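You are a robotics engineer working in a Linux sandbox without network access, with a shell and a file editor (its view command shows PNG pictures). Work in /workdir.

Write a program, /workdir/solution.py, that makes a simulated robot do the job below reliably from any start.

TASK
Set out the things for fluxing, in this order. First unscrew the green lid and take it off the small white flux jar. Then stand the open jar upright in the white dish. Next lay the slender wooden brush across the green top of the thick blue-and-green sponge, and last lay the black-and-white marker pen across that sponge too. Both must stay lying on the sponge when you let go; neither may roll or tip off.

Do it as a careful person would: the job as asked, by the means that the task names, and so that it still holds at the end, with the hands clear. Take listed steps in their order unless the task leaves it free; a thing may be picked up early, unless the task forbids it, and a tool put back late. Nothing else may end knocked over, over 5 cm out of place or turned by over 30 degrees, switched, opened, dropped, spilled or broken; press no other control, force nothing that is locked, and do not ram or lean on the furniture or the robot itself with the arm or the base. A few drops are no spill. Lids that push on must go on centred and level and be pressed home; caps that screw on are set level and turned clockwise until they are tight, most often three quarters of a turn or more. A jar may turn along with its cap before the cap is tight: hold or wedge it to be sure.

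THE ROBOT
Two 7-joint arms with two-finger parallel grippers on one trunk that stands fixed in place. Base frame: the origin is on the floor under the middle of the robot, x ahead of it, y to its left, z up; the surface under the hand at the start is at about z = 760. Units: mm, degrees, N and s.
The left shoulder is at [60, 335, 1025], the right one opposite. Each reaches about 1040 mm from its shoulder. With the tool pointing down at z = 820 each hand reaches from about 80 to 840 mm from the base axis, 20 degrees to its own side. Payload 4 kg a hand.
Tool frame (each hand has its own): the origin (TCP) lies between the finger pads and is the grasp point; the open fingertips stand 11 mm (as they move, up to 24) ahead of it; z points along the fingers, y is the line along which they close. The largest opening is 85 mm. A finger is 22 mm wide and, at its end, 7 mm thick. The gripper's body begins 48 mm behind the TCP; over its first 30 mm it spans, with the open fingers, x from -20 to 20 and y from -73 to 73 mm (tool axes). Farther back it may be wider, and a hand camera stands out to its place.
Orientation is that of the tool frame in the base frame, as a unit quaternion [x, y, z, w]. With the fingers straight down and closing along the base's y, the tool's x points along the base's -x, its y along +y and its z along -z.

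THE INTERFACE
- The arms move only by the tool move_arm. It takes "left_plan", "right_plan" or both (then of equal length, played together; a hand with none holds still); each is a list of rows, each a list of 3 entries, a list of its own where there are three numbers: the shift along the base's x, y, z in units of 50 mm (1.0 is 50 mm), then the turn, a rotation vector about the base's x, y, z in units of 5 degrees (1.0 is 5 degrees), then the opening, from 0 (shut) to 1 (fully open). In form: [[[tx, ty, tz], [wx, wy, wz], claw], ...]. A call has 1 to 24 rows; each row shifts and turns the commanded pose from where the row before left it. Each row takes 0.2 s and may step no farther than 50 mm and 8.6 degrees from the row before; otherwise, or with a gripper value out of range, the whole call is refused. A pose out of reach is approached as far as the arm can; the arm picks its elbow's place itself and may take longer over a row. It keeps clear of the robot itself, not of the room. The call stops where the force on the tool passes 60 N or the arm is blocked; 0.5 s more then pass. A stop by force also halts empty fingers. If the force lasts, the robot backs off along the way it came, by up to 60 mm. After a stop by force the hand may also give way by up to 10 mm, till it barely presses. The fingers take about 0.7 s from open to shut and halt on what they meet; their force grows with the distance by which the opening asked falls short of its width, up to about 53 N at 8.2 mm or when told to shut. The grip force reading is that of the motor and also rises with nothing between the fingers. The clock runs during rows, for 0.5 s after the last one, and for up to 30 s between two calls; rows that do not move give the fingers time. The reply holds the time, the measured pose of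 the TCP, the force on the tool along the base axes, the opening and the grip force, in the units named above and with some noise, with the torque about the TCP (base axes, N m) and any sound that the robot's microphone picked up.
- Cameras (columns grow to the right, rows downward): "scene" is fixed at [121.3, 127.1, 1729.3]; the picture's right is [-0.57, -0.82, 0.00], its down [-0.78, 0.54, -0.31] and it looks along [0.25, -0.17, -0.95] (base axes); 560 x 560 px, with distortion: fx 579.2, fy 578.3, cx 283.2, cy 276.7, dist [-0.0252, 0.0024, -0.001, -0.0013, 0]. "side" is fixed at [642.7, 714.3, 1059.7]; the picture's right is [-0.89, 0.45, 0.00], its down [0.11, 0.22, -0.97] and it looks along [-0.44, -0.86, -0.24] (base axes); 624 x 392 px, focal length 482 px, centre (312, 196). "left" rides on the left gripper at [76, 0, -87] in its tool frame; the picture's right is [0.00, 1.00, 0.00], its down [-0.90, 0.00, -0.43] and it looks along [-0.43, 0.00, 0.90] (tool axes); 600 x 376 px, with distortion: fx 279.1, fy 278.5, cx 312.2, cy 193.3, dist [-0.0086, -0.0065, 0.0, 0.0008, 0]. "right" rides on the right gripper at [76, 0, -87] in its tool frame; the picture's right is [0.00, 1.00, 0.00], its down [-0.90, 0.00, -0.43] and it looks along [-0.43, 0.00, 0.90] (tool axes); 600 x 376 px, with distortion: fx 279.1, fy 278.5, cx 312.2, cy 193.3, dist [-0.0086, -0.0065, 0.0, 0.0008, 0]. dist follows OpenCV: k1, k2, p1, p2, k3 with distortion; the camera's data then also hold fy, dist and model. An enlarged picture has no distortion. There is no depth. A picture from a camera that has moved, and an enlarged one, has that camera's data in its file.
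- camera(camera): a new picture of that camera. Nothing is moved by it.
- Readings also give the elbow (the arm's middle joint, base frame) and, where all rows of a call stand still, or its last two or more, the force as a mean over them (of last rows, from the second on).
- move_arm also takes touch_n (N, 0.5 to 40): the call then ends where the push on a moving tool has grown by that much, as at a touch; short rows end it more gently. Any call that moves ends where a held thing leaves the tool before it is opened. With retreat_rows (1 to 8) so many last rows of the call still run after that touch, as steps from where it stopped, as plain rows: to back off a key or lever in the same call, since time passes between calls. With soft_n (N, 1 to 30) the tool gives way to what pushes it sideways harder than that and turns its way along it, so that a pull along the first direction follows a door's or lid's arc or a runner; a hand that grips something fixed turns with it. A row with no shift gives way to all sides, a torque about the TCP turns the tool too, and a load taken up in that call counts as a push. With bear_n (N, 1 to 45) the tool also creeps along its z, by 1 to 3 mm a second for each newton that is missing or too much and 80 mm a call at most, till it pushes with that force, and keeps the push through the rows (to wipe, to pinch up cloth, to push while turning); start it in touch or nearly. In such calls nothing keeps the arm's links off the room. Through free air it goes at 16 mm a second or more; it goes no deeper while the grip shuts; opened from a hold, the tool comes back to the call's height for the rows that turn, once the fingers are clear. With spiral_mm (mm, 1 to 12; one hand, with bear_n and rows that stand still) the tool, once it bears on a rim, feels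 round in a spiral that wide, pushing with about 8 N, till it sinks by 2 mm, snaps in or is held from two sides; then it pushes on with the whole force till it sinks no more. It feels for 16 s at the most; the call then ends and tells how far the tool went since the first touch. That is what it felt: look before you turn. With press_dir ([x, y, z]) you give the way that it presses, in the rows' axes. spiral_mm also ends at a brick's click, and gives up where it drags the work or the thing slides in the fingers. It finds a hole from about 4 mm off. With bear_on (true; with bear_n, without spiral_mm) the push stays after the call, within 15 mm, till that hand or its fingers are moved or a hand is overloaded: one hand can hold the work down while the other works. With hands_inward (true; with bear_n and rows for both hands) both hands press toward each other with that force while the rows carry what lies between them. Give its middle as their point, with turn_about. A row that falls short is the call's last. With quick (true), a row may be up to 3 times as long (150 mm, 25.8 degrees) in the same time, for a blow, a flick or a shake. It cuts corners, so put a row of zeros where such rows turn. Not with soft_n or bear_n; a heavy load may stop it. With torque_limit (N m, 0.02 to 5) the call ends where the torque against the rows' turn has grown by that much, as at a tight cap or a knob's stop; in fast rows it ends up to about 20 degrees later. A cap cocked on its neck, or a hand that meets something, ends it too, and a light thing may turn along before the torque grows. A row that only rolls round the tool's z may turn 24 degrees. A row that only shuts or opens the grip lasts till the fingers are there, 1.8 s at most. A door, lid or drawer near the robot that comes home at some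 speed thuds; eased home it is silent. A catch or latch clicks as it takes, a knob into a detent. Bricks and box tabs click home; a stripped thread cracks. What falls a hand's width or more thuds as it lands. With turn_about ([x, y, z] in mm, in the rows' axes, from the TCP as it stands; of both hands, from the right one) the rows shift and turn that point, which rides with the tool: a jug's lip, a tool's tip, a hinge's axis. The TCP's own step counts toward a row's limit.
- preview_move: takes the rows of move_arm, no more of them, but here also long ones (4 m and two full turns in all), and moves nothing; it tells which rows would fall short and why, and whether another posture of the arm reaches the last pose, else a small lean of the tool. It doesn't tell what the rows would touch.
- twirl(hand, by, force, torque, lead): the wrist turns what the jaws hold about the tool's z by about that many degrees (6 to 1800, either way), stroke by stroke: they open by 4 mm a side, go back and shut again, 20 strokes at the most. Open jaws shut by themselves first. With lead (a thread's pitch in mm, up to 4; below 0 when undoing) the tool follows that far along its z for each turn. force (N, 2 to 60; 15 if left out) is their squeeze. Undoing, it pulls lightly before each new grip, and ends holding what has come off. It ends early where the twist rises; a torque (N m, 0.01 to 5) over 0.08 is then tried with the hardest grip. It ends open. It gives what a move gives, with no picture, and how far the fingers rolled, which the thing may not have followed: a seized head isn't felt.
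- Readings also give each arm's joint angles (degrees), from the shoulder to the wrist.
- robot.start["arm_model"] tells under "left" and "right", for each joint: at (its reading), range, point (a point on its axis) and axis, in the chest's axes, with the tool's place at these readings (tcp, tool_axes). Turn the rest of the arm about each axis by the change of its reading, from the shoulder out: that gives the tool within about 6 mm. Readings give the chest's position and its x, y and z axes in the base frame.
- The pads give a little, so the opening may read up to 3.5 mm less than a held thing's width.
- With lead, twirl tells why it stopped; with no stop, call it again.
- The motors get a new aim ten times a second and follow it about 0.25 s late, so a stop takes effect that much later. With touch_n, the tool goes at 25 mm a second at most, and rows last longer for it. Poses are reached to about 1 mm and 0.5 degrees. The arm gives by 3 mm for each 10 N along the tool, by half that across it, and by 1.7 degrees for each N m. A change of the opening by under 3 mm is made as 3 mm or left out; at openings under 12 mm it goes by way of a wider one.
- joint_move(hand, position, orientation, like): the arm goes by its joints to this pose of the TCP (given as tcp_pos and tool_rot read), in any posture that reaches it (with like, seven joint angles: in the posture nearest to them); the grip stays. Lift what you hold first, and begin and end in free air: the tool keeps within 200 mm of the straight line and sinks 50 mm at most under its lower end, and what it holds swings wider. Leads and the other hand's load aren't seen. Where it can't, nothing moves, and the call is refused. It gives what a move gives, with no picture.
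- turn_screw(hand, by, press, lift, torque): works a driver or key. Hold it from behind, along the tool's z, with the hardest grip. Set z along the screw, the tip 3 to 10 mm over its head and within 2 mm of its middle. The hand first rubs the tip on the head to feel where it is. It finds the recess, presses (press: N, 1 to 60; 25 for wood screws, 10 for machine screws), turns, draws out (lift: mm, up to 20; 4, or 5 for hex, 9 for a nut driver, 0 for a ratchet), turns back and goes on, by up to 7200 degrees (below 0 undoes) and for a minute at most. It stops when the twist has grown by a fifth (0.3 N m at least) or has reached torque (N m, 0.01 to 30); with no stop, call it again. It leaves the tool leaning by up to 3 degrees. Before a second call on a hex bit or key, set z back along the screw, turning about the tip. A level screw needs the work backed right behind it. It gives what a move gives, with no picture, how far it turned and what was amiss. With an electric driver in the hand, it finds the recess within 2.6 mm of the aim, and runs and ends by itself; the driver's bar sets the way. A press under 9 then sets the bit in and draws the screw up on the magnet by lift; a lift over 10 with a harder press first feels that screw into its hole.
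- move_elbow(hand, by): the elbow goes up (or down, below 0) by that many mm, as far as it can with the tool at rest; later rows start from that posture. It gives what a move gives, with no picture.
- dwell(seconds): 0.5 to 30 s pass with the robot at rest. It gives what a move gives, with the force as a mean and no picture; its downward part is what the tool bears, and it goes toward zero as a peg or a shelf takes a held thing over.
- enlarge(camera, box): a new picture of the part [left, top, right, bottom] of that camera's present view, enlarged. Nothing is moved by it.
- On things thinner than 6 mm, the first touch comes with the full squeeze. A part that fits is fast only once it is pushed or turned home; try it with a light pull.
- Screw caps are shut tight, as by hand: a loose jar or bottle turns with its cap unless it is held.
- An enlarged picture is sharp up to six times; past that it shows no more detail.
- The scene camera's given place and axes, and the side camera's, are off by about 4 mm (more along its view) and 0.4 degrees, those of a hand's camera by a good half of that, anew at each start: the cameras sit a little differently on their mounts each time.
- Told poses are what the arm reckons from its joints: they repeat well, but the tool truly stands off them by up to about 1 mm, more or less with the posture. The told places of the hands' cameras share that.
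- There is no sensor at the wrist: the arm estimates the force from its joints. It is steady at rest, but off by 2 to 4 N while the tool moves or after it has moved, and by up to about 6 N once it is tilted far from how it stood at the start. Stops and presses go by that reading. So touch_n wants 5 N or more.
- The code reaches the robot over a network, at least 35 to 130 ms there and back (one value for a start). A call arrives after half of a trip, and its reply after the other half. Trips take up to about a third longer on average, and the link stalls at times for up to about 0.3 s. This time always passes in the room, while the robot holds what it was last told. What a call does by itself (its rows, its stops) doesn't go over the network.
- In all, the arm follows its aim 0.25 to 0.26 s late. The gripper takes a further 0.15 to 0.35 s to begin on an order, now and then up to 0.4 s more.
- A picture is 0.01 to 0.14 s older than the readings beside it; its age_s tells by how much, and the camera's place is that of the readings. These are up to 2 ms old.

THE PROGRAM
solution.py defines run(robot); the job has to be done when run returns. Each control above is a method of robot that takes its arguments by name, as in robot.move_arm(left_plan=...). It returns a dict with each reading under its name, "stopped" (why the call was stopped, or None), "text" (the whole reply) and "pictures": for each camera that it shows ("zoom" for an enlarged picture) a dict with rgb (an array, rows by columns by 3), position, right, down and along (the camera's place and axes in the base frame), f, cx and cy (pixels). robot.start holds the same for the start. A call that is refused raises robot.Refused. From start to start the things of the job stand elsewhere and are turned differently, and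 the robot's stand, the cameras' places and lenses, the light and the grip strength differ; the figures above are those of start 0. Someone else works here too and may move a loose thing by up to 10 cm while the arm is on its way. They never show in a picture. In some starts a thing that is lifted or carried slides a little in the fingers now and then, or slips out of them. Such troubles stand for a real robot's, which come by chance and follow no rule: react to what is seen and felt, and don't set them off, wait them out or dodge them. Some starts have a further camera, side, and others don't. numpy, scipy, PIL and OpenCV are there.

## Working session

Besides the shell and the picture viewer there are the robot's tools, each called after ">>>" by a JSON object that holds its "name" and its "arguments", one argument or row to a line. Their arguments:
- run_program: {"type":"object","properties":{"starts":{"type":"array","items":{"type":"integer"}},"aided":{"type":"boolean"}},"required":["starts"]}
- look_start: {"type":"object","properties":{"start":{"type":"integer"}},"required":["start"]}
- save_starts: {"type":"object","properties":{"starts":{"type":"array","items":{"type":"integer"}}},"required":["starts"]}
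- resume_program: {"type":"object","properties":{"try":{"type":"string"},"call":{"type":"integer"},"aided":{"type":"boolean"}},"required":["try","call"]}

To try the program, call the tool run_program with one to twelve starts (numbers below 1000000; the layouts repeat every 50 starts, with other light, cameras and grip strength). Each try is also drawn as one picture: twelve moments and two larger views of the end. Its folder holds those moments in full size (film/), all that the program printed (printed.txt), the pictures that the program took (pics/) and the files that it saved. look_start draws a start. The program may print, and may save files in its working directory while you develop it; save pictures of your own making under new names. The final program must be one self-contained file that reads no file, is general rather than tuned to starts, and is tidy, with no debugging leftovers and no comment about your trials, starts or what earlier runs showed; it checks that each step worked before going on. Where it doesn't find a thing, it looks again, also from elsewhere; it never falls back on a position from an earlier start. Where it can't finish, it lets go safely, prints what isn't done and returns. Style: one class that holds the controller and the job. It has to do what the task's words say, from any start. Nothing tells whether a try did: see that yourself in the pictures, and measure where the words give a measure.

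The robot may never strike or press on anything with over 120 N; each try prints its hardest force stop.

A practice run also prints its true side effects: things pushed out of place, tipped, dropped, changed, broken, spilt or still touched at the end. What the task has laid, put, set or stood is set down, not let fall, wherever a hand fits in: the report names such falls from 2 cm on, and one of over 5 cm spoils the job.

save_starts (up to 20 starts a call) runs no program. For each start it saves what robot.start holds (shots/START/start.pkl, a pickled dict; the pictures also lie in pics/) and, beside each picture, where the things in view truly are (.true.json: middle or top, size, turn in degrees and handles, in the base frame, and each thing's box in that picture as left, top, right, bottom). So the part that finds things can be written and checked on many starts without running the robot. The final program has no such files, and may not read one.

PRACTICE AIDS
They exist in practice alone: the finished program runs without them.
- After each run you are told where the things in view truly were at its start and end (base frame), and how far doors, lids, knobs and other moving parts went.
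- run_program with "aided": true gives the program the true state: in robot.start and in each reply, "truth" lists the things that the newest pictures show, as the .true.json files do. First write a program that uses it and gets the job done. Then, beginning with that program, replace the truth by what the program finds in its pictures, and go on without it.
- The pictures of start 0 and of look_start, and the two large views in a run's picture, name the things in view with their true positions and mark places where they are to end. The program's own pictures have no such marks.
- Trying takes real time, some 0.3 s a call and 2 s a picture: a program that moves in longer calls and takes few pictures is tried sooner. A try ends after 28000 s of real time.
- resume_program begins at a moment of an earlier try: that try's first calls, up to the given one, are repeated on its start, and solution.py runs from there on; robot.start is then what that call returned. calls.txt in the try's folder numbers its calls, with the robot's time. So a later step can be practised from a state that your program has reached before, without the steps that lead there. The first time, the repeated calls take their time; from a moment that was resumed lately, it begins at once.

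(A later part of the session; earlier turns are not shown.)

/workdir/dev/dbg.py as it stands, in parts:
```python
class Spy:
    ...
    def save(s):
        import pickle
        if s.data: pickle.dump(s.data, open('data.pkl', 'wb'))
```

View /tmp/ends024.png

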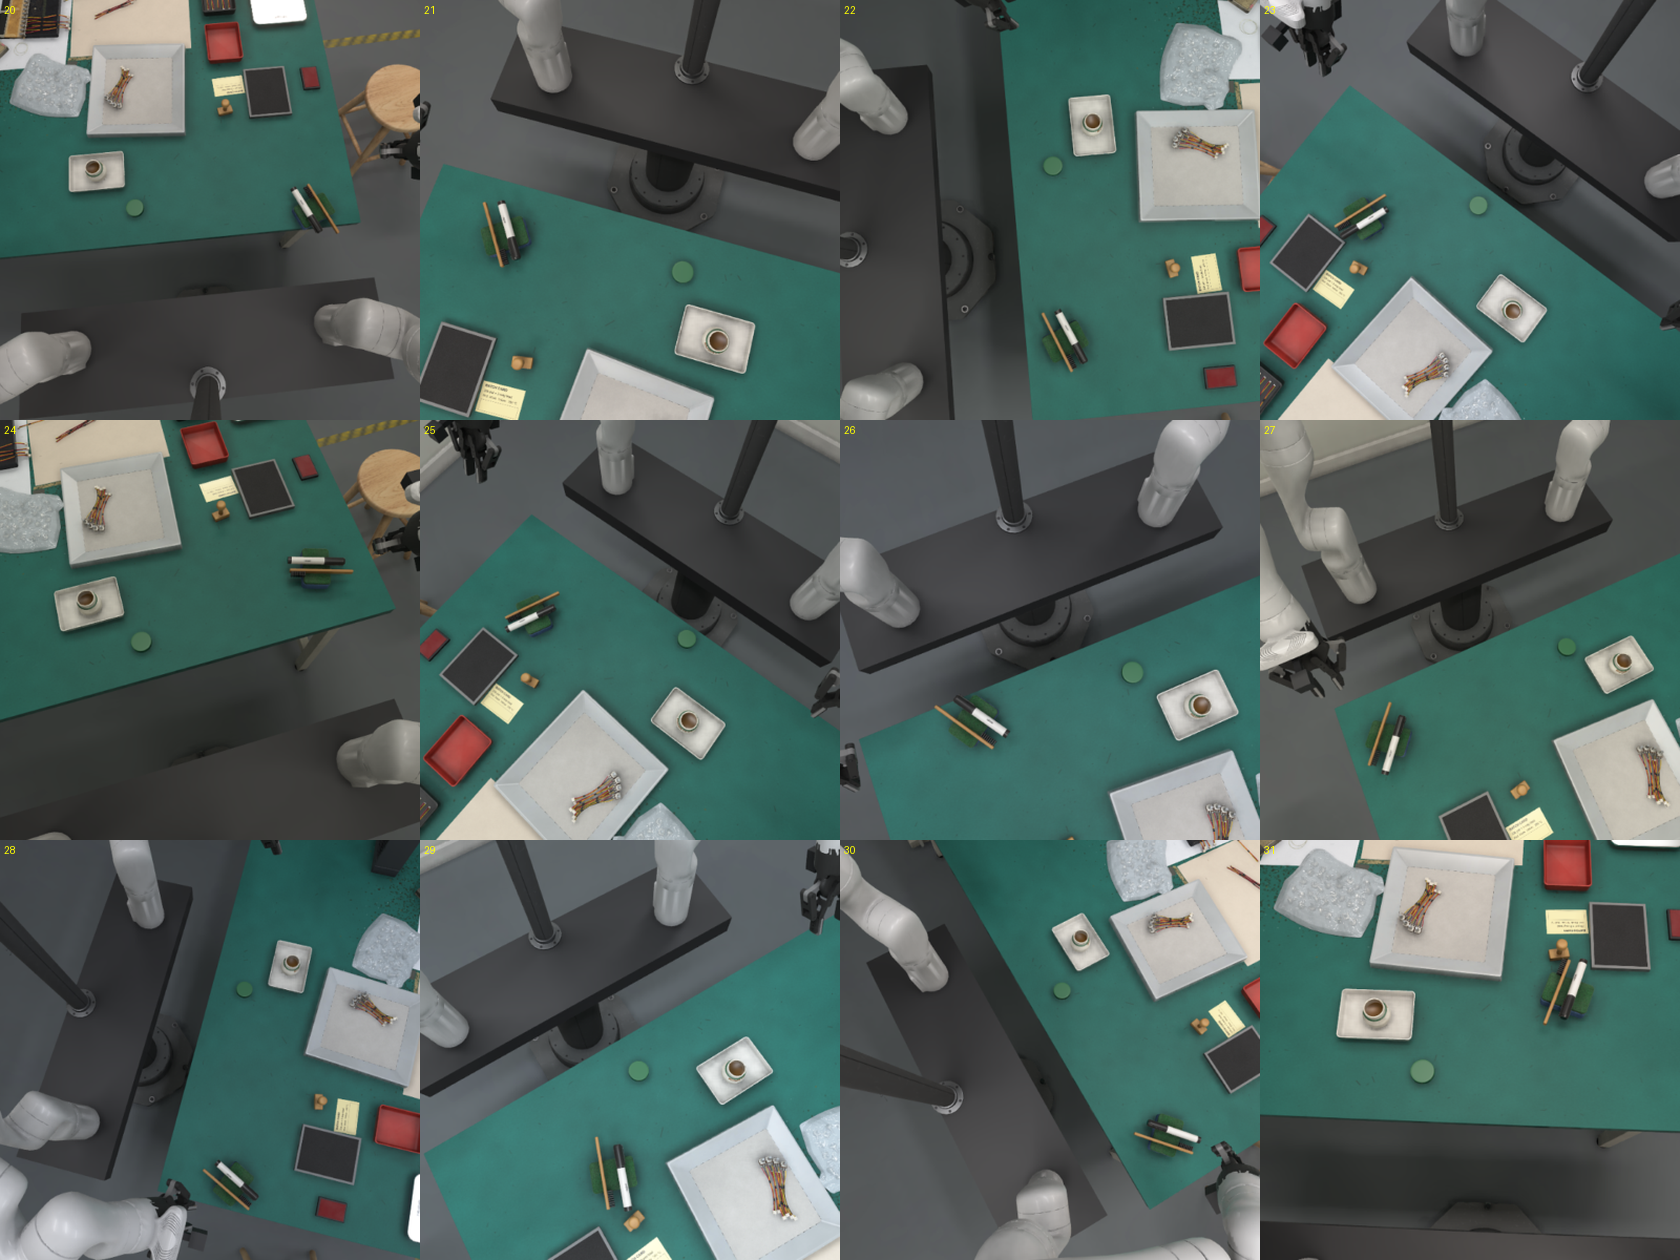

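```bash
cd /workdir; for s in 20 24 26 28; do echo "== $s"; grep -n -i -E "left the|leaves|slip|thud|stopp|fell" runs/024_start$s/calls.txt | cut -c1-260; done; head -5 runs/024_start28/calls.txt | cut -c1-300
```

```text
== 20
== 24
== 26
== 28
1 7.2 s joint_move
2 13.4 s joint_move
3 13.5 s camera
4 13.6 s camera
5 13.8 s camera
```

>>> {"name": "run_program", "arguments": {
  "starts": [32,33,34,35,36,37,38,39,40,41,42,43]
}}

```text
start 32: the program ran to its end; ended at 200 s after 123 calls; force stops 0; side effects: none; picture: runs/025_start32/film.png
truly, at the start (base frame, mm): flux jar middle [400.0, 200.0, 781.0], turned 90.0 degrees; white weighing dish top [520.0, 200.0, 762.0], turned 90.0 degrees; flux brush middle [509.0, 0.0, 766.0], turned 90.0 degrees; bench sponge middle [472.0, -369.0, 776.0]; marker pen middle [334.0, 42.0, 769.0], turned -102.0 degrees; flux jar lid middle [400.0, 200.0, 800.0], turned 90.0 degrees; weighing dish middle [520.0, 200.0, 770.0], turned 90.0 degrees; inspection stamp middle [675.0, -170.0, 788.0], turned 100.0 degrees; potentiometer shaft middle [734.0, 275.0, 778.0], turned to 150.0 degrees (shut 0.0, open 300.0); potentiometer shaft middle [722.0, 148.0, 780.0], turned to 150.0 degrees (shut 0.0, open 300.0); potentiometer shaft middle [717.0, 133.0, 780.0], turned to 150.0 degrees (shut 0.0, open 300.0); potentiometer shaft middle [733.0, 160.0, 780.0], turned to 150.0 degrees (shut 0.0, open 300.0); bagged potentiometer middle [738.0, 275.0, 766.0], turned 178.0 degrees; potentiometer shaft middle [748.0, 291.0, 778.0], turned to 150.0 degrees (shut 0.0, open 300.0); wired potentiometer middle [725.0, 147.0, 769.0], turned 158.0 degrees; wired potentiometer middle [721.0, 132.0, 769.0],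 turned 165.0 degrees
truly, at the end (base frame, mm): flux jar middle [518.0, 203.0, 785.0], turned 90.0 degrees; white weighing dish top [520.0, 200.0, 762.0], turned 90.0 degrees; flux brush middle [465.0, -384.0, 798.0], turned 6.0 degrees; bench sponge middle [472.0, -369.0, 776.0]; marker pen middle [479.0, -348.0, 800.0], turned -174.0 degrees; weighing dish middle [520.0, 200.0, 770.0], turned 90.0 degrees; flux jar lid middle [420.0, 102.0, 766.0], turned 49.0 degrees
truly, parts that move: potentiometer shaft turns from 0 (shut) to 300 (open) degrees: 150 at the start, 150 to 150 on the way, 150 at the end; potentiometer shaft turns from 0 (shut) to 300 (open) degrees: 150 at the start, 150 to 150 on the way, 150 at the end; potentiometer shaft turns from 0 (shut) to 300 (open) degrees: 150 at the start, 150 to 150 on the way, 150 at the end; potentiometer shaft turns from 0 (shut) to 300 (open) degrees: 150 at the start, 150 to 150 on the way, 150 at the end; potentiometer shaft turns from 0 (shut) to 300 (open) degrees: 150 at the start, 150 to 150 on the way, 150 at the end; lead wire turns from 0 (shut) to 100 (open) degrees: -0.1 at the start, -0.1 to -0.1 on the way, -0.1 at the end; lead wire turns from 0 (shut) to 100 (open) degrees: -0.1 at the start, -0.1 to -0.1 on the way, -0.1 at the end; lead wire turns from 0 (shut) to 100 (open) degrees: -0.4 at the start, -0.4 to -0.4 on the way, -0.4 at the end
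All done.

start 33: the program ran to its end; ended at 211 s after 150 calls; force stops 0; side effects: none; picture: runs/025_start33/film.png
truly, at the start (base frame, mm): flux jar middle [400.0, 200.0, 781.0], turned 90.0 degrees; white weighing dish top [520.0, 200.0, 762.0], turned 90.0 degrees; flux brush middle [509.0, 0.0, 766.0], turned 90.0 degrees; bench sponge middle [550.0, -424.0, 776.0]; marker pen middle [364.0, -200.0, 769.0], turned 23.0 degrees; flux jar lid middle [400.0, 200.0, 800.0], turned 90.0 degrees; weighing dish middle [520.0, 200.0, 770.0], turned 90.0 degrees; inspection stamp middle [675.0, -170.0, 788.0], turned 100.0 degrees; clean filter cassette middle [725.0, -300.0, 766.0], turned 90.0 degrees; potentiometer shaft middle [717.0, 133.0, 780.0], turned to 150.0 degrees (shut 0.0, open 300.0); potentiometer shaft middle [722.0, 148.0, 780.0], turned to 150.0 degrees (shut 0.0, open 300.0); wired potentiometer middle [721.0, 132.0, 769.0], turned 165.0 degrees; potentiometer shaft middle [733.0, 160.0, 780.0], turned to 150.0 degrees (shut 0.0, open 300.0); wired potentiometer middle [725.0, 147.0, 769.0], turned 158.0 degrees; wired potentiometer middle [736.0, 158.0, 769.0], turned 151.0 degrees; batch card middle [760.0, -190.0, 760.0], turned 93.0 degrees
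truly, at the end (base frame, mm): flux jar middle [522.0, 203.0, 785.0], turned 84.0 degrees; white weighing dish top [520.0, 200.0, 762.0], turned 90.0 degrees; flux brush middle [565.0, -433.0, 798.0], turned 84.0 degrees; bench sponge middle [550.0, -424.0, 776.0]; marker pen middle [535.0, -426.0, 802.0], turned 84.0 degrees; weighing dish middle [520.0, 200.0, 770.0], turned 90.0 degrees; flux jar lid middle [402.0, 103.0, 766.0], turned 50.0 degrees
truly, parts that move: potentiometer shaft turns from 0 (shut) to 300 (open) degrees: 150 at the start, 150 to 150 on the way, 150 at the end; potentiometer shaft turns from 0 (shut) to 300 (open) degrees: 150 at the start, 150 to 150 on the way, 150 at the end; potentiometer shaft turns from 0 (shut) to 300 (open) degrees: 150 at the start, 150 to 150 on the way, 150 at the end; lead wire turns from 0 (shut) to 100 (open) degrees: -0.1 at the start, -0.1 to -0.1 on the way, -0.1 at the end; lead wire turns from 0 (shut) to 100 (open) degrees: 0.1 at the start, 0.1 to 0.1 on the way, 0.1 at the end; lead wire turns from 0 (shut) to 100 (open) degrees: -0.4 at the start, -0.4 to -0.4 on the way, -0.4 at the end; lead wire turns from 0 (shut) to 100 (open) degrees: -0 at the start, -0 to -0 on the way, -0 at the end
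Setback: something slipped out of the right hand
All done.

start 34: the program ran to its end; ended at 217 s after 144 calls; force stops 0; side effects: none; picture: runs/025_start34/film.png
truly, at the start (base frame, mm): flux jar middle [400.0, 200.0, 781.0], turned 90.0 degrees; white weighing dish top [520.0, 200.0, 762.0], turned 90.0 degrees; flux brush middle [509.0, 0.0, 766.0], turned 90.0 degrees; bench sponge middle [411.0, -214.0, 776.0]; marker pen middle [384.0, 113.0, 769.0], turned -155.0 degrees; weighing dish middle [520.0, 200.0, 770.0], turned 90.0 degrees; flux jar lid middle [400.0, 200.0, 800.0], turned 90.0 degrees; bagged potentiometer middle [740.0, 307.0, 769.0], turned 5.0 degrees; potentiometer shaft middle [757.0, 331.0, 778.0], turned to 150.0 degrees (shut 0.0, open 300.0); potentiometer shaft middle [748.0, 291.0, 778.0], turned to 150.0 degrees (shut 0.0, open 300.0); bagged potentiometer middle [753.0, 331.0, 766.0], turned -3.0 degrees; bagged potentiometer middle [738.0, 275.0, 766.0], turned 178.0 degrees; potentiometer shaft middle [771.0, 367.0, 778.0], turned to 150.0 degrees (shut 0.0, open 300.0); bagged potentiometer middle [761.0, 349.0, 768.0], turned -70.0 degrees; bagged potentiometer middle [751.0, 292.0, 766.0], turned -161.0 degrees; bagged potentiometer middle [768.0, 370.0, 766.0], turned -37.0 degrees
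truly, at the end (base frame, mm): flux jar middle [523.0, 199.0, 785.0], turned 97.0 degrees; white weighing dish top [520.0, 200.0, 762.0], turned 90.0 degrees; flux brush middle [420.0, -228.0, 798.0], turned 63.0 degrees; bench sponge middle [411.0, -214.0, 776.0]; marker pen middle [397.0, -198.0, 800.0], turned -118.0 degrees; weighing dish middle [520.0, 200.0, 770.0], turned 90.0 degrees
truly, parts that move: potentiometer shaft turns from 0 (shut) to 300 (open) degrees: 150 at the start, 150 to 150 on the way, 150 at the end; potentiometer shaft turns from 0 (shut) to 300 (open) degrees: 150 at the start, 150 to 150 on the way, 150 at the end; potentiometer shaft turns from 0 (shut) to 300 (open) degrees: 150 at the start, 150 to 150 on the way, 150 at the end; potentiometer shaft turns from 0 (shut) to 300 (open) degrees: 150 at the start, 150 to 150 on the way, 150 at the end; potentiometer shaft turns from 0 (shut) to 300 (open) degrees: 150 at the start, 150 to 150 on the way, 150 at the end; potentiometer shaft turns from 0 (shut) to 300 (open) degrees: 150 at the start, 150 to 150 on the way, 150 at the end; potentiometer shaft turns from 0 (shut) to 300 (open) degrees: 150 at the start, 150 to 150 on the way, 150 at the end; lead wire turns from 0 (shut) to 100 (open) degrees: -0.1 at the start, -0.1 to -0.1 on the way, -0.1 at the end
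Setback: something slipped out of the left hand
All done.

start 35: the program ran to its end; ended at 193 s after 129 calls; force stops 0; side effects: none; picture: runs/025_start35/film.png
truly, at the start (base frame, mm): flux jar middle [350.0, 200.0, 781.0], turned 90.0 degrees; white weighing dish top [470.0, 200.0, 762.0], turned 90.0 degrees; flux brush middle [459.0, 0.0, 766.0], turned 90.0 degrees; bench sponge middle [385.0, -366.0, 776.0]; marker pen middle [402.0, -117.0, 769.0], turned 73.0 degrees; weighing dish middle [470.0, 200.0, 770.0], turned 90.0 degrees; clean filter cassette middle [675.0, -300.0, 766.0], turned 90.0 degrees; potentiometer shaft middle [667.0, 133.0, 780.0], turned to 150.0 degrees (shut 0.0, open 300.0); inspection stamp middle [625.0, -170.0, 788.0], turned 100.0 degrees; potentiometer shaft middle [672.0, 148.0, 780.0], turned to 150.0 degrees (shut 0.0, open 300.0); potentiometer shaft middle [683.0, 160.0, 780.0], turned to 150.0 degrees (shut 0.0, open 300.0); flux jar lid middle [350.0, 200.0, 800.0], turned 90.0 degrees; wired potentiometer middle [671.0, 132.0, 769.0], turned 165.0 degrees; wired potentiometer middle [675.0, 147.0, 769.0], turned 158.0 degrees; potentiometer shaft middle [698.0, 170.0, 780.0], turned to 150.0 degrees (shut 0.0, open 300.0); wired potentiometer middle [686.0, 158.0, 769.0], turned 151.0 degrees
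truly, at the end (base frame, mm): flux jar middle [471.0, 198.0, 785.0], turned 88.0 degrees; white weighing dish top [470.0, 200.0, 762.0], turned 90.0 degrees; flux brush middle [388.0, -381.0, 798.0], turned 42.0 degrees; bench sponge middle [385.0, -366.0, 776.0]; marker pen middle [371.0, -357.0, 801.0], turned 42.0 degrees; weighing dish middle [470.0, 200.0, 770.0], turned 90.0 degrees; clean filter cassette middle [675.0, -300.0, 766.0], turned 90.0 degrees; ink pad middle [710.0, -435.0, 765.0], turned -180.0 degrees; extractor fan middle [689.0, 670.0, 860.0], turned to -0.0 degrees (shut 0.0, open 360.0); potentiometer shaft middle [707.0, 331.0, 778.0], turned to 150.0 degrees (shut 0.0, open 300.0); bagged potentiometer middle [690.0, 307.0, 769.0], turned 5.0 degrees; potentiometer shaft middle [684.0, 275.0, 778.0], turned to 150.0 degrees (shut 0.0, open 300.0); potentiometer shaft middle [698.0, 291.0, 778.0], turned to 150.0 degrees (shut 0.0, open 300.0); bagged potentiometer middle [703.0, 331.0, 766.0], turned -3.0 degrees; bagged potentiometer middle [711.0, 349.0, 768.0], turned -70.0 degrees; bagged potentiometer middle [722.0, 392.0, 768.0], turned 30.0 degrees
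truly, parts that move: potentiometer shaft turns from 0 (shut) to 300 (open) degrees: 150 at the start, 150 to 150 on the way, 150 at the end; potentiometer shaft turns from 0 (shut) to 300 (open) degrees: 150 at the start, 150 to 150 on the way, 150 at the end; potentiometer shaft turns from 0 (shut) to 300 (open) degrees: 150 at the start, 150 to 150 on the way, 150 at the end; potentiometer shaft turns from 0 (shut) to 300 (open) degrees: 150 at the start, 150 to 150 on the way, 150 at the end; extractor fan turns from 0 (shut) to 360 (open) degrees: -0 at the start, -0 to -0 on the way, -0 at the end; potentiometer shaft turns from 0 (shut) to 300 (open) degrees: 150 at the start, 150 to 150 on the way, 150 at the end; potentiometer shaft turns from 0 (shut) to 300 (open) degrees: 150 at the start, 150 to 150 on the way, 150 at the end; potentiometer shaft turns from 0 (shut) to 300 (open) degrees: 150 at the start, 150 to 150 on the way, 150 at the end
All done.

start 36: the program ran to its end; ended at 211 s after 136 calls; force stops 0; side effects: none; picture: runs/025_start36/film.png
truly, at the start (base frame, mm): flux jar middle [400.0, 200.0, 781.0], turned 90.0 degrees; white weighing dish top [520.0, 200.0, 762.0], turned 90.0 degrees; flux brush middle [509.0, 0.0, 766.0], turned 90.0 degrees; bench sponge middle [373.0, -88.0, 776.0]; marker pen middle [534.0, -117.0, 769.0], turned -14.0 degrees; flux jar lid middle [400.0, 200.0, 800.0], turned 90.0 degrees; weighing dish middle [520.0, 200.0, 770.0], turned 90.0 degrees; inspection stamp middle [675.0, -170.0, 788.0], turned 100.0 degrees; clean filter cassette middle [725.0, -300.0, 766.0], turned 90.0 degrees; batch card middle [760.0, -190.0, 760.0], turned 93.0 degrees; potentiometer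 shaft middle [734.0, 275.0, 778.0], turned to 150.0 degrees (shut 0.0, open 300.0); potentiometer shaft middle [748.0, 291.0, 778.0], turned to 150.0 degrees (shut 0.0, open 300.0); bagged potentiometer middle [740.0, 307.0, 769.0], turned 5.0 degrees; bagged potentiometer middle [738.0, 275.0, 766.0], turned 178.0 degrees; potentiometer shaft middle [722.0, 148.0, 780.0], turned to 150.0 degrees (shut 0.0, open 300.0); potentiometer shaft middle [757.0, 331.0, 778.0], turned to 150.0 degrees (shut 0.0, open 300.0)
truly, at the end (base frame, mm): flux jar middle [520.0, 198.0, 785.0], turned 88.0 degrees; white weighing dish top [520.0, 200.0, 762.0], turned 90.0 degrees; flux brush middle [358.0, -96.0, 798.0], turned -26.0 degrees; bench sponge middle [373.0, -88.0, 776.0]; marker pen middle [375.0, -75.0, 801.0], turned -26.0 degrees; weighing dish middle [520.0, 200.0, 770.0], turned 90.0 degrees; flux jar lid middle [402.0, 101.0, 766.0], turned 48.0 degrees
truly, parts that move: potentiometer shaft turns from 0 (shut) to 300 (open) degrees: 150 at the start, 150 to 150 on the way, 150 at the end; potentiometer shaft turns from 0 (shut) to 300 (open) degrees: 150 at the start, 150 to 150 on the way, 150 at the end; potentiometer shaft turns from 0 (shut) to 300 (open) degrees: 150 at the start, 150 to 150 on the way, 150 at the end; potentiometer shaft turns from 0 (shut) to 300 (open) degrees: 150 at the start, 150 to 150 on the way, 150 at the end; potentiometer shaft turns from 0 (shut) to 300 (open) degrees: 150 at the start, 150 to 150 on the way, 150 at the end; lead wire turns from 0 (shut) to 100 (open) degrees: -0.1 at the start, -0.1 to -0.1 on the way, -0.1 at the end; potentiometer shaft turns from 0 (shut) to 300 (open) degrees: 150 at the start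, 150 to 150 on the way, 150 at the end; lead wire turns from 0 (shut) to 100 (open) degrees: -0.1 at the start, -0.1 to -0.1 on the way, -0.1 at the end
All done.

start 37: the program ran to its end; ended at 196 s after 124 calls; force stops 0; side effects: none; picture: runs/025_start37/film.png
truly, at the start (base frame, mm): flux jar middle [400.0, 200.0, 781.0], turned 90.0 degrees; white weighing dish top [520.0, 200.0, 762.0], turned 90.0 degrees; flux brush middle [509.0, 0.0, 766.0], turned 90.0 degrees; bench sponge middle [376.0, -367.0, 776.0]; marker pen middle [424.0, -210.0, 769.0], turned -169.0 degrees; flux jar lid middle [400.0, 200.0, 800.0], turned 90.0 degrees; weighing dish middle [520.0, 200.0, 770.0], turned 90.0 degrees; potentiometer shaft middle [717.0, 133.0, 780.0], turned to 150.0 degrees (shut 0.0, open 300.0); potentiometer shaft middle [722.0, 148.0, 780.0], turned to 150.0 degrees (shut 0.0, open 300.0); potentiometer shaft middle [733.0, 160.0, 780.0], turned to 150.0 degrees (shut 0.0, open 300.0); wired potentiometer middle [721.0, 132.0, 769.0], turned 165.0 degrees; wired potentiometer middle [725.0, 147.0, 769.0], turned 158.0 degrees; potentiometer shaft middle [748.0, 170.0, 780.0], turned to 150.0 degrees (shut 0.0, open 300.0); wired potentiometer middle [736.0, 158.0, 769.0], turned 151.0 degrees; wired potentiometer middle [751.0, 168.0, 769.0], turned 143.0 degrees; lead wire middle [751.0, 125.0, 765.0], turned to -0.1 degrees (shut 0.0, open 100.0)
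truly, at the end (base frame, mm): flux jar middle [521.0, 199.0, 785.0], turned 90.0 degrees; white weighing dish top [520.0, 200.0, 762.0], turned 90.0 degrees; flux brush middle [359.0, -372.0, 798.0], turned -41.0 degrees; bench sponge middle [376.0, -367.0, 776.0]; marker pen middle [396.0, -357.0, 800.0], turned 139.0 degrees; weighing dish middle [520.0, 200.0, 770.0], turned 90.0 degrees; flux jar lid middle [397.0, 102.0, 766.0], turned 49.0 degrees
truly, parts that move: potentiometer shaft turns from 0 (shut) to 300 (open) degrees: 150 at the start, 150 to 150 on the way, 150 at the end; potentiometer shaft turns from 0 (shut) to 300 (open) degrees: 150 at the start, 150 to 150 on the way, 150 at the end; potentiometer shaft turns from 0 (shut) to 300 (open) degrees: 150 at the start, 150 to 150 on the way, 150 at the end; potentiometer shaft turns from 0 (shut) to 300 (open) degrees: 150 at the start, 150 to 150 on the way, 150 at the end; lead wire turns from 0 (shut) to 100 (open) degrees: -0.1 at the start, -0.1 to -0.1 on the way, -0.1 at the end; lead wire turns from 0 (shut) to 100 (open) degrees: -0.1 at the start, -0.1 to -0.1 on the way, -0.1 at the end; lead wire turns from 0 (shut) to 100 (open) degrees: -0.4 at the start, -0.4 to -0.4 on the way, -0.4 at the end; lead plug turns from 0 (shut) to 100 (open) degrees: -0 at the start, -0 to -0 on the way, -0 at the end
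All done.

start 38: the program ran to its end; ended at 206 s after 130 calls; force stops 0; side effects: none; picture: runs/025_start38/film.png
truly, at the start (base frame, mm): flux jar middle [400.0, 150.0, 781.0], turned 90.0 degrees; white weighing dish top [520.0, 150.0, 762.0], turned 90.0 degrees; flux brush middle [509.0, -50.0, 766.0], turned 90.0 degrees; bench sponge middle [439.0, -433.0, 776.0]; marker pen middle [364.0, -130.0, 769.0], turned -98.0 degrees; weighing dish middle [520.0, 150.0, 770.0], turned 90.0 degrees; flux jar lid middle [400.0, 150.0, 800.0], turned 90.0 degrees; inspection stamp middle [675.0, -220.0, 788.0], turned 100.0 degrees; potentiometer shaft middle [718.0, 83.0, 780.0], turned to 150.0 degrees (shut 0.0, open 300.0); potentiometer shaft middle [722.0, 98.0, 780.0], turned to 150.0 degrees (shut 0.0, open 300.0); potentiometer shaft middle [733.0, 110.0, 780.0], turned to 150.0 degrees (shut 0.0, open 300.0); wired potentiometer middle [721.0, 82.0, 769.0], turned 165.0 degrees; wired potentiometer middle [726.0, 96.0, 769.0], turned 158.0 degrees; wired potentiometer middle [736.0, 108.0, 769.0], turned 151.0 degrees; potentiometer shaft middle [748.0, 120.0, 780.0], turned to 150.0 degrees (shut 0.0, open 300.0); lead wire middle [751.0, 75.0, 765.0], turned to -0.1 degrees (shut 0.0, open 100.0)
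truly, at the end (base frame, mm): flux jar middle [520.0, 148.0, 785.0], turned 89.0 degrees; white weighing dish top [520.0, 150.0, 762.0], turned 90.0 degrees; flux brush middle [424.0, -435.0, 798.0], turned -55.0 degrees; bench sponge middle [439.0, -433.0, 776.0]; marker pen middle [459.0, -427.0, 800.0], turned 125.0 degrees; weighing dish middle [520.0, 150.0, 770.0], turned 90.0 degrees; inspection stamp middle [675.0, -220.0, 788.0], turned 100.0 degrees; clean filter cassette middle [725.0, -350.0, 766.0], turned 90.0 degrees
truly, parts that move: potentiometer shaft turns from 0 (shut) to 300 (open) degrees: 150 at the start, 150 to 150 on the way, 150 at the end; potentiometer shaft turns from 0 (shut) to 300 (open) degrees: 150 at the start, 150 to 150 on the way, 150 at the end; potentiometer shaft turns from 0 (shut) to 300 (open) degrees: 150 at the start, 150 to 150 on the way, 150 at the end; potentiometer shaft turns from 0 (shut) to 300 (open) degrees: 150 at the start, 150 to 150 on the way, 150 at the end; lead wire turns from 0 (shut) to 100 (open) degrees: -0.1 at the start, -0.1 to -0.1 on the way, -0.1 at the end; lead wire turns from 0 (shut) to 100 (open) degrees: -0.1 at the start, -0.1 to -0.1 on the way, -0.1 at the end; lead wire turns from 0 (shut) to 100 (open) degrees: -0.4 at the start, -0.4 to -0.4 on the way, -0.4 at the end; lead plug turns from 0 (shut) to 100 (open) degrees: -0 at the start, -0 to -0 on the way, -0 at the end
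All done.

start 39: the program ran to its end; ended at 202 s after 134 calls; force stops 0; side effects: none; picture: runs/025_start39/film.png
truly, at the start (base frame, mm): flux jar middle [400.0, 200.0, 781.0], turned 90.0 degrees; white weighing dish top [520.0, 200.0, 762.0], turned 90.0 degrees; flux brush middle [509.0, 0.0, 766.0], turned 90.0 degrees; bench sponge middle [355.0, -284.0, 776.0]; marker pen middle [401.0, -72.0, 769.0], turned -72.0 degrees; flux jar lid middle [400.0, 200.0, 800.0], turned 90.0 degrees; weighing dish middle [520.0, 200.0, 770.0], turned 90.0 degrees; potentiometer shaft middle [717.0, 133.0, 780.0], turned to 150.0 degrees (shut 0.0, open 300.0); potentiometer shaft middle [722.0, 148.0, 780.0], turned to 150.0 degrees (shut 0.0, open 300.0); potentiometer shaft middle [733.0, 160.0, 780.0], turned to 150.0 degrees (shut 0.0, open 300.0); wired potentiometer middle [721.0, 132.0, 769.0], turned 165.0 degrees; wired potentiometer middle [725.0, 147.0, 769.0], turned 158.0 degrees; wired potentiometer middle [736.0, 158.0, 769.0], turned 151.0 degrees; potentiometer shaft middle [748.0, 170.0, 780.0], turned to 150.0 degrees (shut 0.0, open 300.0); inspection stamp middle [675.0, -170.0, 788.0], turned 100.0 degrees; potentiometer shaft middle [734.0, 275.0, 778.0], turned to 150.0 degrees (shut 0.0, open 300.0)
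truly, at the end (base frame, mm): flux jar middle [522.0, 203.0, 785.0], turned 90.0 degrees; white weighing dish top [520.0, 200.0, 762.0], turned 90.0 degrees; flux brush middle [342.0, -293.0, 798.0], turned -28.0 degrees; bench sponge middle [355.0, -284.0, 776.0]; marker pen middle [372.0, -270.0, 800.0], turned 152.0 degrees; weighing dish middle [520.0, 200.0, 770.0], turned 90.0 degrees; flux jar lid middle [406.0, 102.0, 766.0], turned 50.0 degrees
truly, parts that move: potentiometer shaft turns from 0 (shut) to 300 (open) degrees: 150 at the start, 150 to 150 on the way, 150 at the end; potentiometer shaft turns from 0 (shut) to 300 (open) degrees: 150 at the start, 150 to 150 on the way, 150 at the end; potentiometer shaft turns from 0 (shut) to 300 (open) degrees: 150 at the start, 150 to 150 on the way, 150 at the end; potentiometer shaft turns from 0 (shut) to 300 (open) degrees: 150 at the start, 150 to 150 on the way, 150 at the end; potentiometer shaft turns from 0 (shut) to 300 (open) degrees: 150 at the start, 150 to 150 on the way, 150 at the end; lead wire turns from 0 (shut) to 100 (open) degrees: -0.1 at the start, -0.1 to -0.1 on the way, -0.1 at the end; lead wire turns from 0 (shut) to 100 (open) degrees: -0.1 at the start, -0.1 to -0.1 on the way, -0.1 at the end; lead wire turns from 0 (shut) to 100 (open) degrees: 0.1 at the start, 0.1 to 0.1 on the way, 0.1 at the end
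All done.

start 40: the program ran to its end; ended at 211 s after 134 calls; force stops 0; side effects: none; picture: runs/025_start40/film.png
truly, at the start (base frame, mm): flux jar middle [350.0, 200.0, 781.0], turned 90.0 degrees; white weighing dish top [470.0, 200.0, 762.0], turned 90.0 degrees; flux brush middle [459.0, 0.0, 766.0], turned 90.0 degrees; bench sponge middle [505.0, -199.0, 776.0]; marker pen middle [358.0, -113.0, 769.0], turned 0.0 degrees; flux jar lid middle [350.0, 200.0, 800.0], turned 90.0 degrees; weighing dish middle [470.0, 200.0, 770.0], turned 90.0 degrees; inspection stamp middle [625.0, -170.0, 788.0], turned 100.0 degrees; potentiometer shaft middle [684.0, 275.0, 778.0], turned to 150.0 degrees (shut 0.0, open 300.0); potentiometer shaft middle [698.0, 291.0, 778.0], turned to 150.0 degrees (shut 0.0, open 300.0); bagged potentiometer middle [688.0, 275.0, 766.0], turned 178.0 degrees; potentiometer shaft middle [672.0, 148.0, 780.0], turned to 150.0 degrees (shut 0.0, open 300.0); bagged potentiometer middle [690.0, 307.0, 769.0], turned 5.0 degrees; potentiometer shaft middle [683.0, 160.0, 780.0], turned to 150.0 degrees (shut 0.0, open 300.0); potentiometer shaft middle [667.0, 133.0, 780.0], turned to 150.0 degrees (shut 0.0, open 300.0); potentiometer shaft middle [707.0, 331.0, 778.0], turned to 150.0 degrees (shut 0.0, open 300.0)
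truly, at the end (base frame, mm): flux jar middle [471.0, 200.0, 785.0], turned 90.0 degrees; white weighing dish top [470.0, 200.0, 762.0], turned 90.0 degrees; flux brush middle [520.0, -174.0, 798.0], turned -45.0 degrees; bench sponge middle [505.0, -199.0, 776.0]; marker pen middle [495.0, -198.0, 800.0], turned -47.0 degrees; weighing dish middle [470.0, 200.0, 770.0], turned 90.0 degrees; clean filter cassette middle [675.0, -300.0, 766.0], turned 90.0 degrees; extractor fan middle [689.0, 670.0, 860.0], turned to -0.0 degrees (shut 0.0, open 360.0); ink pad middle [710.0, -435.0, 765.0], turned -180.0 degrees; potentiometer shaft middle [707.0, 331.0, 778.0], turned to 150.0 degrees (shut 0.0, open 300.0); bagged potentiometer middle [690.0, 307.0, 769.0], turned 5.0 degrees; potentiometer shaft middle [684.0, 275.0, 778.0], turned to 150.0 degrees (shut 0.0, open 300.0); potentiometer shaft middle [698.0, 291.0, 778.0], turned to 150.0 degrees (shut 0.0, open 300.0); bagged potentiometer middle [703.0, 331.0, 766.0], turned -3.0 degrees; bagged potentiometer middle [711.0, 349.0, 768.0], turned -70.0 degrees; bagged potentiometer middle [718.0, 370.0, 766.0], turned -37.0 degrees
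truly, parts that move: potentiometer shaft turns from 0 (shut) to 300 (open) degrees: 150 at the start, 150 to 150 on the way, 150 at the end; potentiometer shaft turns from 0 (shut) to 300 (open) degrees: 150 at the start, 150 to 150 on the way, 150 at the end; potentiometer shaft turns from 0 (shut) to 300 (open) degrees: 150 at the start, 150 to 150 on the way, 150 at the end; potentiometer shaft turns from 0 (shut) to 300 (open) degrees: 150 at the start, 150 to 150 on the way, 150 at the end; potentiometer shaft turns from 0 (shut) to 300 (open) degrees: 150 at the start, 150 to 150 on the way, 150 at the end; potentiometer shaft turns from 0 (shut) to 300 (open) degrees: 150 at the start, 150 to 150 on the way, 150 at the end; extractor fan turns from 0 (shut) to 360 (open) degrees: -0 at the start, -0 to -0 on the way, -0 at the end; potentiometer shaft turns from 0 (shut) to 300 (open) degrees: 150 at the start, 150 to 150 on the way, 150 at the end
All done.

start 41: the program ran to its end; ended at 193 s after 128 calls; force stops 0; side effects: none; picture: runs/025_start41/film.png
truly, at the start (base frame, mm): flux jar middle [450.0, 250.0, 781.0], turned 90.0 degrees; white weighing dish top [570.0, 250.0, 762.0], turned 90.0 degrees; flux brush middle [559.0, 50.0, 766.0], turned 90.0 degrees; bench sponge middle [527.0, -187.0, 776.0]; marker pen middle [439.0, 119.0, 769.0], turned 58.0 degrees; flux jar lid middle [450.0, 250.0, 800.0], turned 90.0 degrees; weighing dish middle [570.0, 250.0, 770.0], turned 90.0 degrees; inspection stamp middle [725.0, -120.0, 788.0], turned 100.0 degrees
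truly, at the end (base frame, mm): flux jar middle [571.0, 253.0, 785.0], turned 91.0 degrees; white weighing dish top [570.0, 250.0, 762.0], turned 90.0 degrees; flux brush middle [517.0, -199.0, 798.0], turned -10.0 degrees; bench sponge middle [527.0, -187.0, 776.0]; marker pen middle [526.0, -172.0, 801.0], turned -10.0 degrees; weighing dish middle [570.0, 250.0, 770.0], turned 90.0 degrees; flux jar lid middle [487.0, 91.0, 766.0], turned 52.0 degrees
truly, parts that move: potentiometer shaft turns from 0 (shut) to 300 (open) degrees: 150 at the start, 150 to 150 on the way, 150 at the end; potentiometer shaft turns from 0 (shut) to 300 (open) degrees: 150 at the start, 150 to 150 on the way, 150 at the end; potentiometer shaft turns from 0 (shut) to 300 (open) degrees: 150 at the start, 150 to 150 on the way, 150 at the end; potentiometer shaft turns from 0 (shut) to 300 (open) degrees: 150 at the start, 150 to 150 on the way, 150 at the end; lead wire turns from 0 (shut) to 100 (open) degrees: -0.1 at the start, -0.1 to -0.1 on the way, -0.1 at the end; lead wire turns from 0 (shut) to 100 (open) degrees: 0.1 at the start, 0.1 to 0.1 on the way, 0.1 at the end; lead wire turns from 0 (shut) to 100 (open) degrees: -0.1 at the start, -0.1 to -0.1 on the way, -0.1 at the end
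All done.

start 42: the program ran to its end; ended at 190 s after 125 calls; force stops 0; side effects: none; picture: runs/025_start42/film.png
truly, at the start (base frame, mm): flux jar middle [450.0, 200.0, 781.0], turned 90.0 degrees; white weighing dish top [570.0, 200.0, 762.0], turned 90.0 degrees; flux brush middle [559.0, 0.0, 766.0], turned 90.0 degrees; bench sponge middle [496.0, -362.0, 776.0]; marker pen middle [434.0, -27.0, 769.0], turned -61.0 degrees; flux jar lid middle [450.0, 200.0, 800.0], turned 90.0 degrees; weighing dish middle [570.0, 200.0, 770.0], turned 90.0 degrees; inspection stamp middle [725.0, -170.0, 788.0], turned 100.0 degrees; clean filter cassette middle [775.0, -300.0, 766.0], turned 90.0 degrees; batch card middle [810.0, -190.0, 760.0], turned 93.0 degrees; potentiometer shaft middle [767.0, 133.0, 780.0], turned to 150.0 degrees (shut 0.0, open 300.0); potentiometer shaft middle [772.0, 148.0, 780.0], turned to 150.0 degrees (shut 0.0, open 300.0)
truly, at the end (base frame, mm): flux jar middle [570.0, 197.0, 785.0], turned 88.0 degrees; white weighing dish top [570.0, 200.0, 762.0], turned 90.0 degrees; flux brush middle [493.0, -376.0, 798.0], turned 21.0 degrees; bench sponge middle [496.0, -362.0, 776.0]; marker pen middle [496.0, -339.0, 800.0], turned -160.0 degrees; weighing dish middle [570.0, 200.0, 770.0], turned 90.0 degrees; flux jar lid middle [462.0, 102.0, 766.0], turned 48.0 degrees
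truly, parts that move: potentiometer shaft turns from 0 (shut) to 300 (open) degrees: 150 at the start, 150 to 150 on the way, 150 at the end; potentiometer shaft turns from 0 (shut) to 300 (open) degrees: 150 at the start, 150 to 150 on the way, 150 at the end; potentiometer shaft turns from 0 (shut) to 300 (open) degrees: 150 at the start, 150 to 150 on the way, 150 at the end; potentiometer shaft turns from 0 (shut) to 300 (open) degrees: 150 at the start, 150 to 150 on the way, 150 at the end; lead wire turns from 0 (shut) to 100 (open) degrees: -0.1 at the start, -0.1 to 0.1 on the way, -0.1 at the end; lead wire turns from 0 (shut) to 100 (open) degrees: -0.1 at the start, -0.1 to -0.1 on the way, -0.1 at the end; lead wire turns from 0 (shut) to 100 (open) degrees: 0.1 at the start, 0.1 to 0.1 on the way, 0.1 at the end; potentiometer shaft turns from 0 (shut) to 300 (open) degrees: 150 at the start, 150 to 150 on the way, 150 at the end
All done.

start 43: the program ran to its end; ended at 187 s after 124 calls; force stops 0; side effects: none; picture: runs/025_start43/film.png
truly, at the start (base frame, mm): flux jar middle [350.0, 200.0, 781.0], turned 90.0 degrees; white weighing dish top [470.0, 200.0, 762.0], turned 90.0 degrees; flux brush middle [459.0, 0.0, 766.0], turned 90.0 degrees; bench sponge middle [399.0, -253.0, 776.0]; marker pen middle [369.0, 79.0, 769.0], turned -88.0 degrees; inspection stamp middle [625.0, -170.0, 788.0], turned 100.0 degrees; weighing dish middle [470.0, 200.0, 770.0], turned 90.0 degrees; flux jar lid middle [350.0, 200.0, 800.0], turned 90.0 degrees; potentiometer shaft middle [684.0, 275.0, 778.0], turned to 150.0 degrees (shut 0.0, open 300.0); potentiometer shaft middle [672.0, 148.0, 780.0], turned to 150.0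 degrees (shut 0.0, open 300.0); batch card middle [710.0, -190.0, 760.0], turned 93.0 degrees; potentiometer shaft middle [667.0, 133.0, 780.0], turned to 150.0 degrees (shut 0.0, open 300.0); potentiometer shaft middle [683.0, 160.0, 780.0], turned to 150.0 degrees (shut 0.0, open 300.0); potentiometer shaft middle [698.0, 291.0, 778.0], turned to 150.0 degrees (shut 0.0, open 300.0); bagged potentiometer middle [688.0, 275.0, 766.0], turned 178.0 degrees; potentiometer shaft middle [698.0, 170.0, 780.0], turned to 150.0 degrees (shut 0.0, open 300.0)
truly, at the end (base frame, mm): flux jar middle [471.0, 204.0, 785.0], turned 92.0 degrees; white weighing dish top [470.0, 200.0, 762.0], turned 90.0 degrees; flux brush middle [404.0, -270.0, 798.0], turned 40.0 degrees; bench sponge middle [399.0, -253.0, 776.0]; marker pen middle [394.0, -232.0, 801.0], turned -140.0 degrees; weighing dish middle [470.0, 200.0, 770.0], turned 90.0 degrees; clean filter cassette middle [675.0, -300.0, 766.0], turned 90.0 degrees; extractor fan middle [689.0, 670.0, 860.0], turned to -0.0 degrees (shut 0.0, open 360.0); ink pad middle [710.0, -435.0, 765.0], turned -180.0 degrees; potentiometer shaft middle [707.0, 331.0, 778.0], turned to 150.0 degrees (shut 0.0, open 300.0); bagged potentiometer middle [690.0, 307.0, 769.0], turned 5.0 degrees; potentiometer shaft middle [684.0, 275.0, 778.0], turned to 150.0 degrees (shut 0.0, open 300.0); potentiometer shaft middle [698.0, 291.0, 778.0], turned to 150.0 degrees (shut 0.0, open 300.0); bagged potentiometer middle [703.0, 331.0, 766.0], turned -3.0 degrees; bagged potentiometer middle [711.0, 349.0, 768.0], turned -70.0 degrees; bagged potentiometer middle [722.0, 392.0, 768.0], turned 30.0 degrees
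truly, parts that move: potentiometer shaft turns from 0 (shut) to 300 (open) degrees: 150 at the start, 150 to 150 on the way, 150 at the end; potentiometer shaft turns from 0 (shut) to 300 (open) degrees: 150 at the start, 150 to 150 on the way, 150 at the end; potentiometer shaft turns from 0 (shut) to 300 (open) degrees: 150 at the start, 150 to 150 on the way, 150 at the end; potentiometer shaft turns from 0 (shut) to 300 (open) degrees: 150 at the start, 150 to 150 on the way, 150 at the end; potentiometer shaft turns from 0 (shut) to 300 (open) degrees: 150 at the start, 150 to 150 on the way, 150 at the end; potentiometer shaft turns from 0 (shut) to 300 (open) degrees: 150 at the start, 150 to 150 on the way, 150 at the end; lead wire turns from 0 (shut) to 100 (open) degrees: -0.1 at the start, -0.1 to -0.1 on the way, -0.1 at the end; extractor fan turns from 0 (shut) to 360 (open) degrees: -0 at the start, -0 to -0 on the way, -0 at the end
All done.
```

```bash
cd /workdir; md5sum solution.py runs/025_start32/solution.py runs/024_start20/solution.py; python3 - <<'E'
from PIL import Image, ImageDraw
import glob
W=Image.new('RGB',(4*420,3*420))
for i,s in enumerate(range(32,44)):
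    f=sorted(glob.glob(f'runs/025_start{s}/pics/*_scene.png'))[-1]
    im=Image.open(f).convert('RGB').resize((420,420),Image.LANCZOS)
    ImageDraw.Draw(im).text((4,4),str(s)+' '+f.split('/')[-1],fill=(255,255,0))
    W.paste(im,((i%4)*420,(i//4)*420))
W.save('/tmp/ends025.png')
E
```

```text
07c08879b5d2cb4e41396b134432a07d  solution.py
07c08879b5d2cb4e41396b134432a07d  runs/025_start32/solution.py
07c08879b5d2cb4e41396b134432a07d  runs/024_start20/solution.py
```

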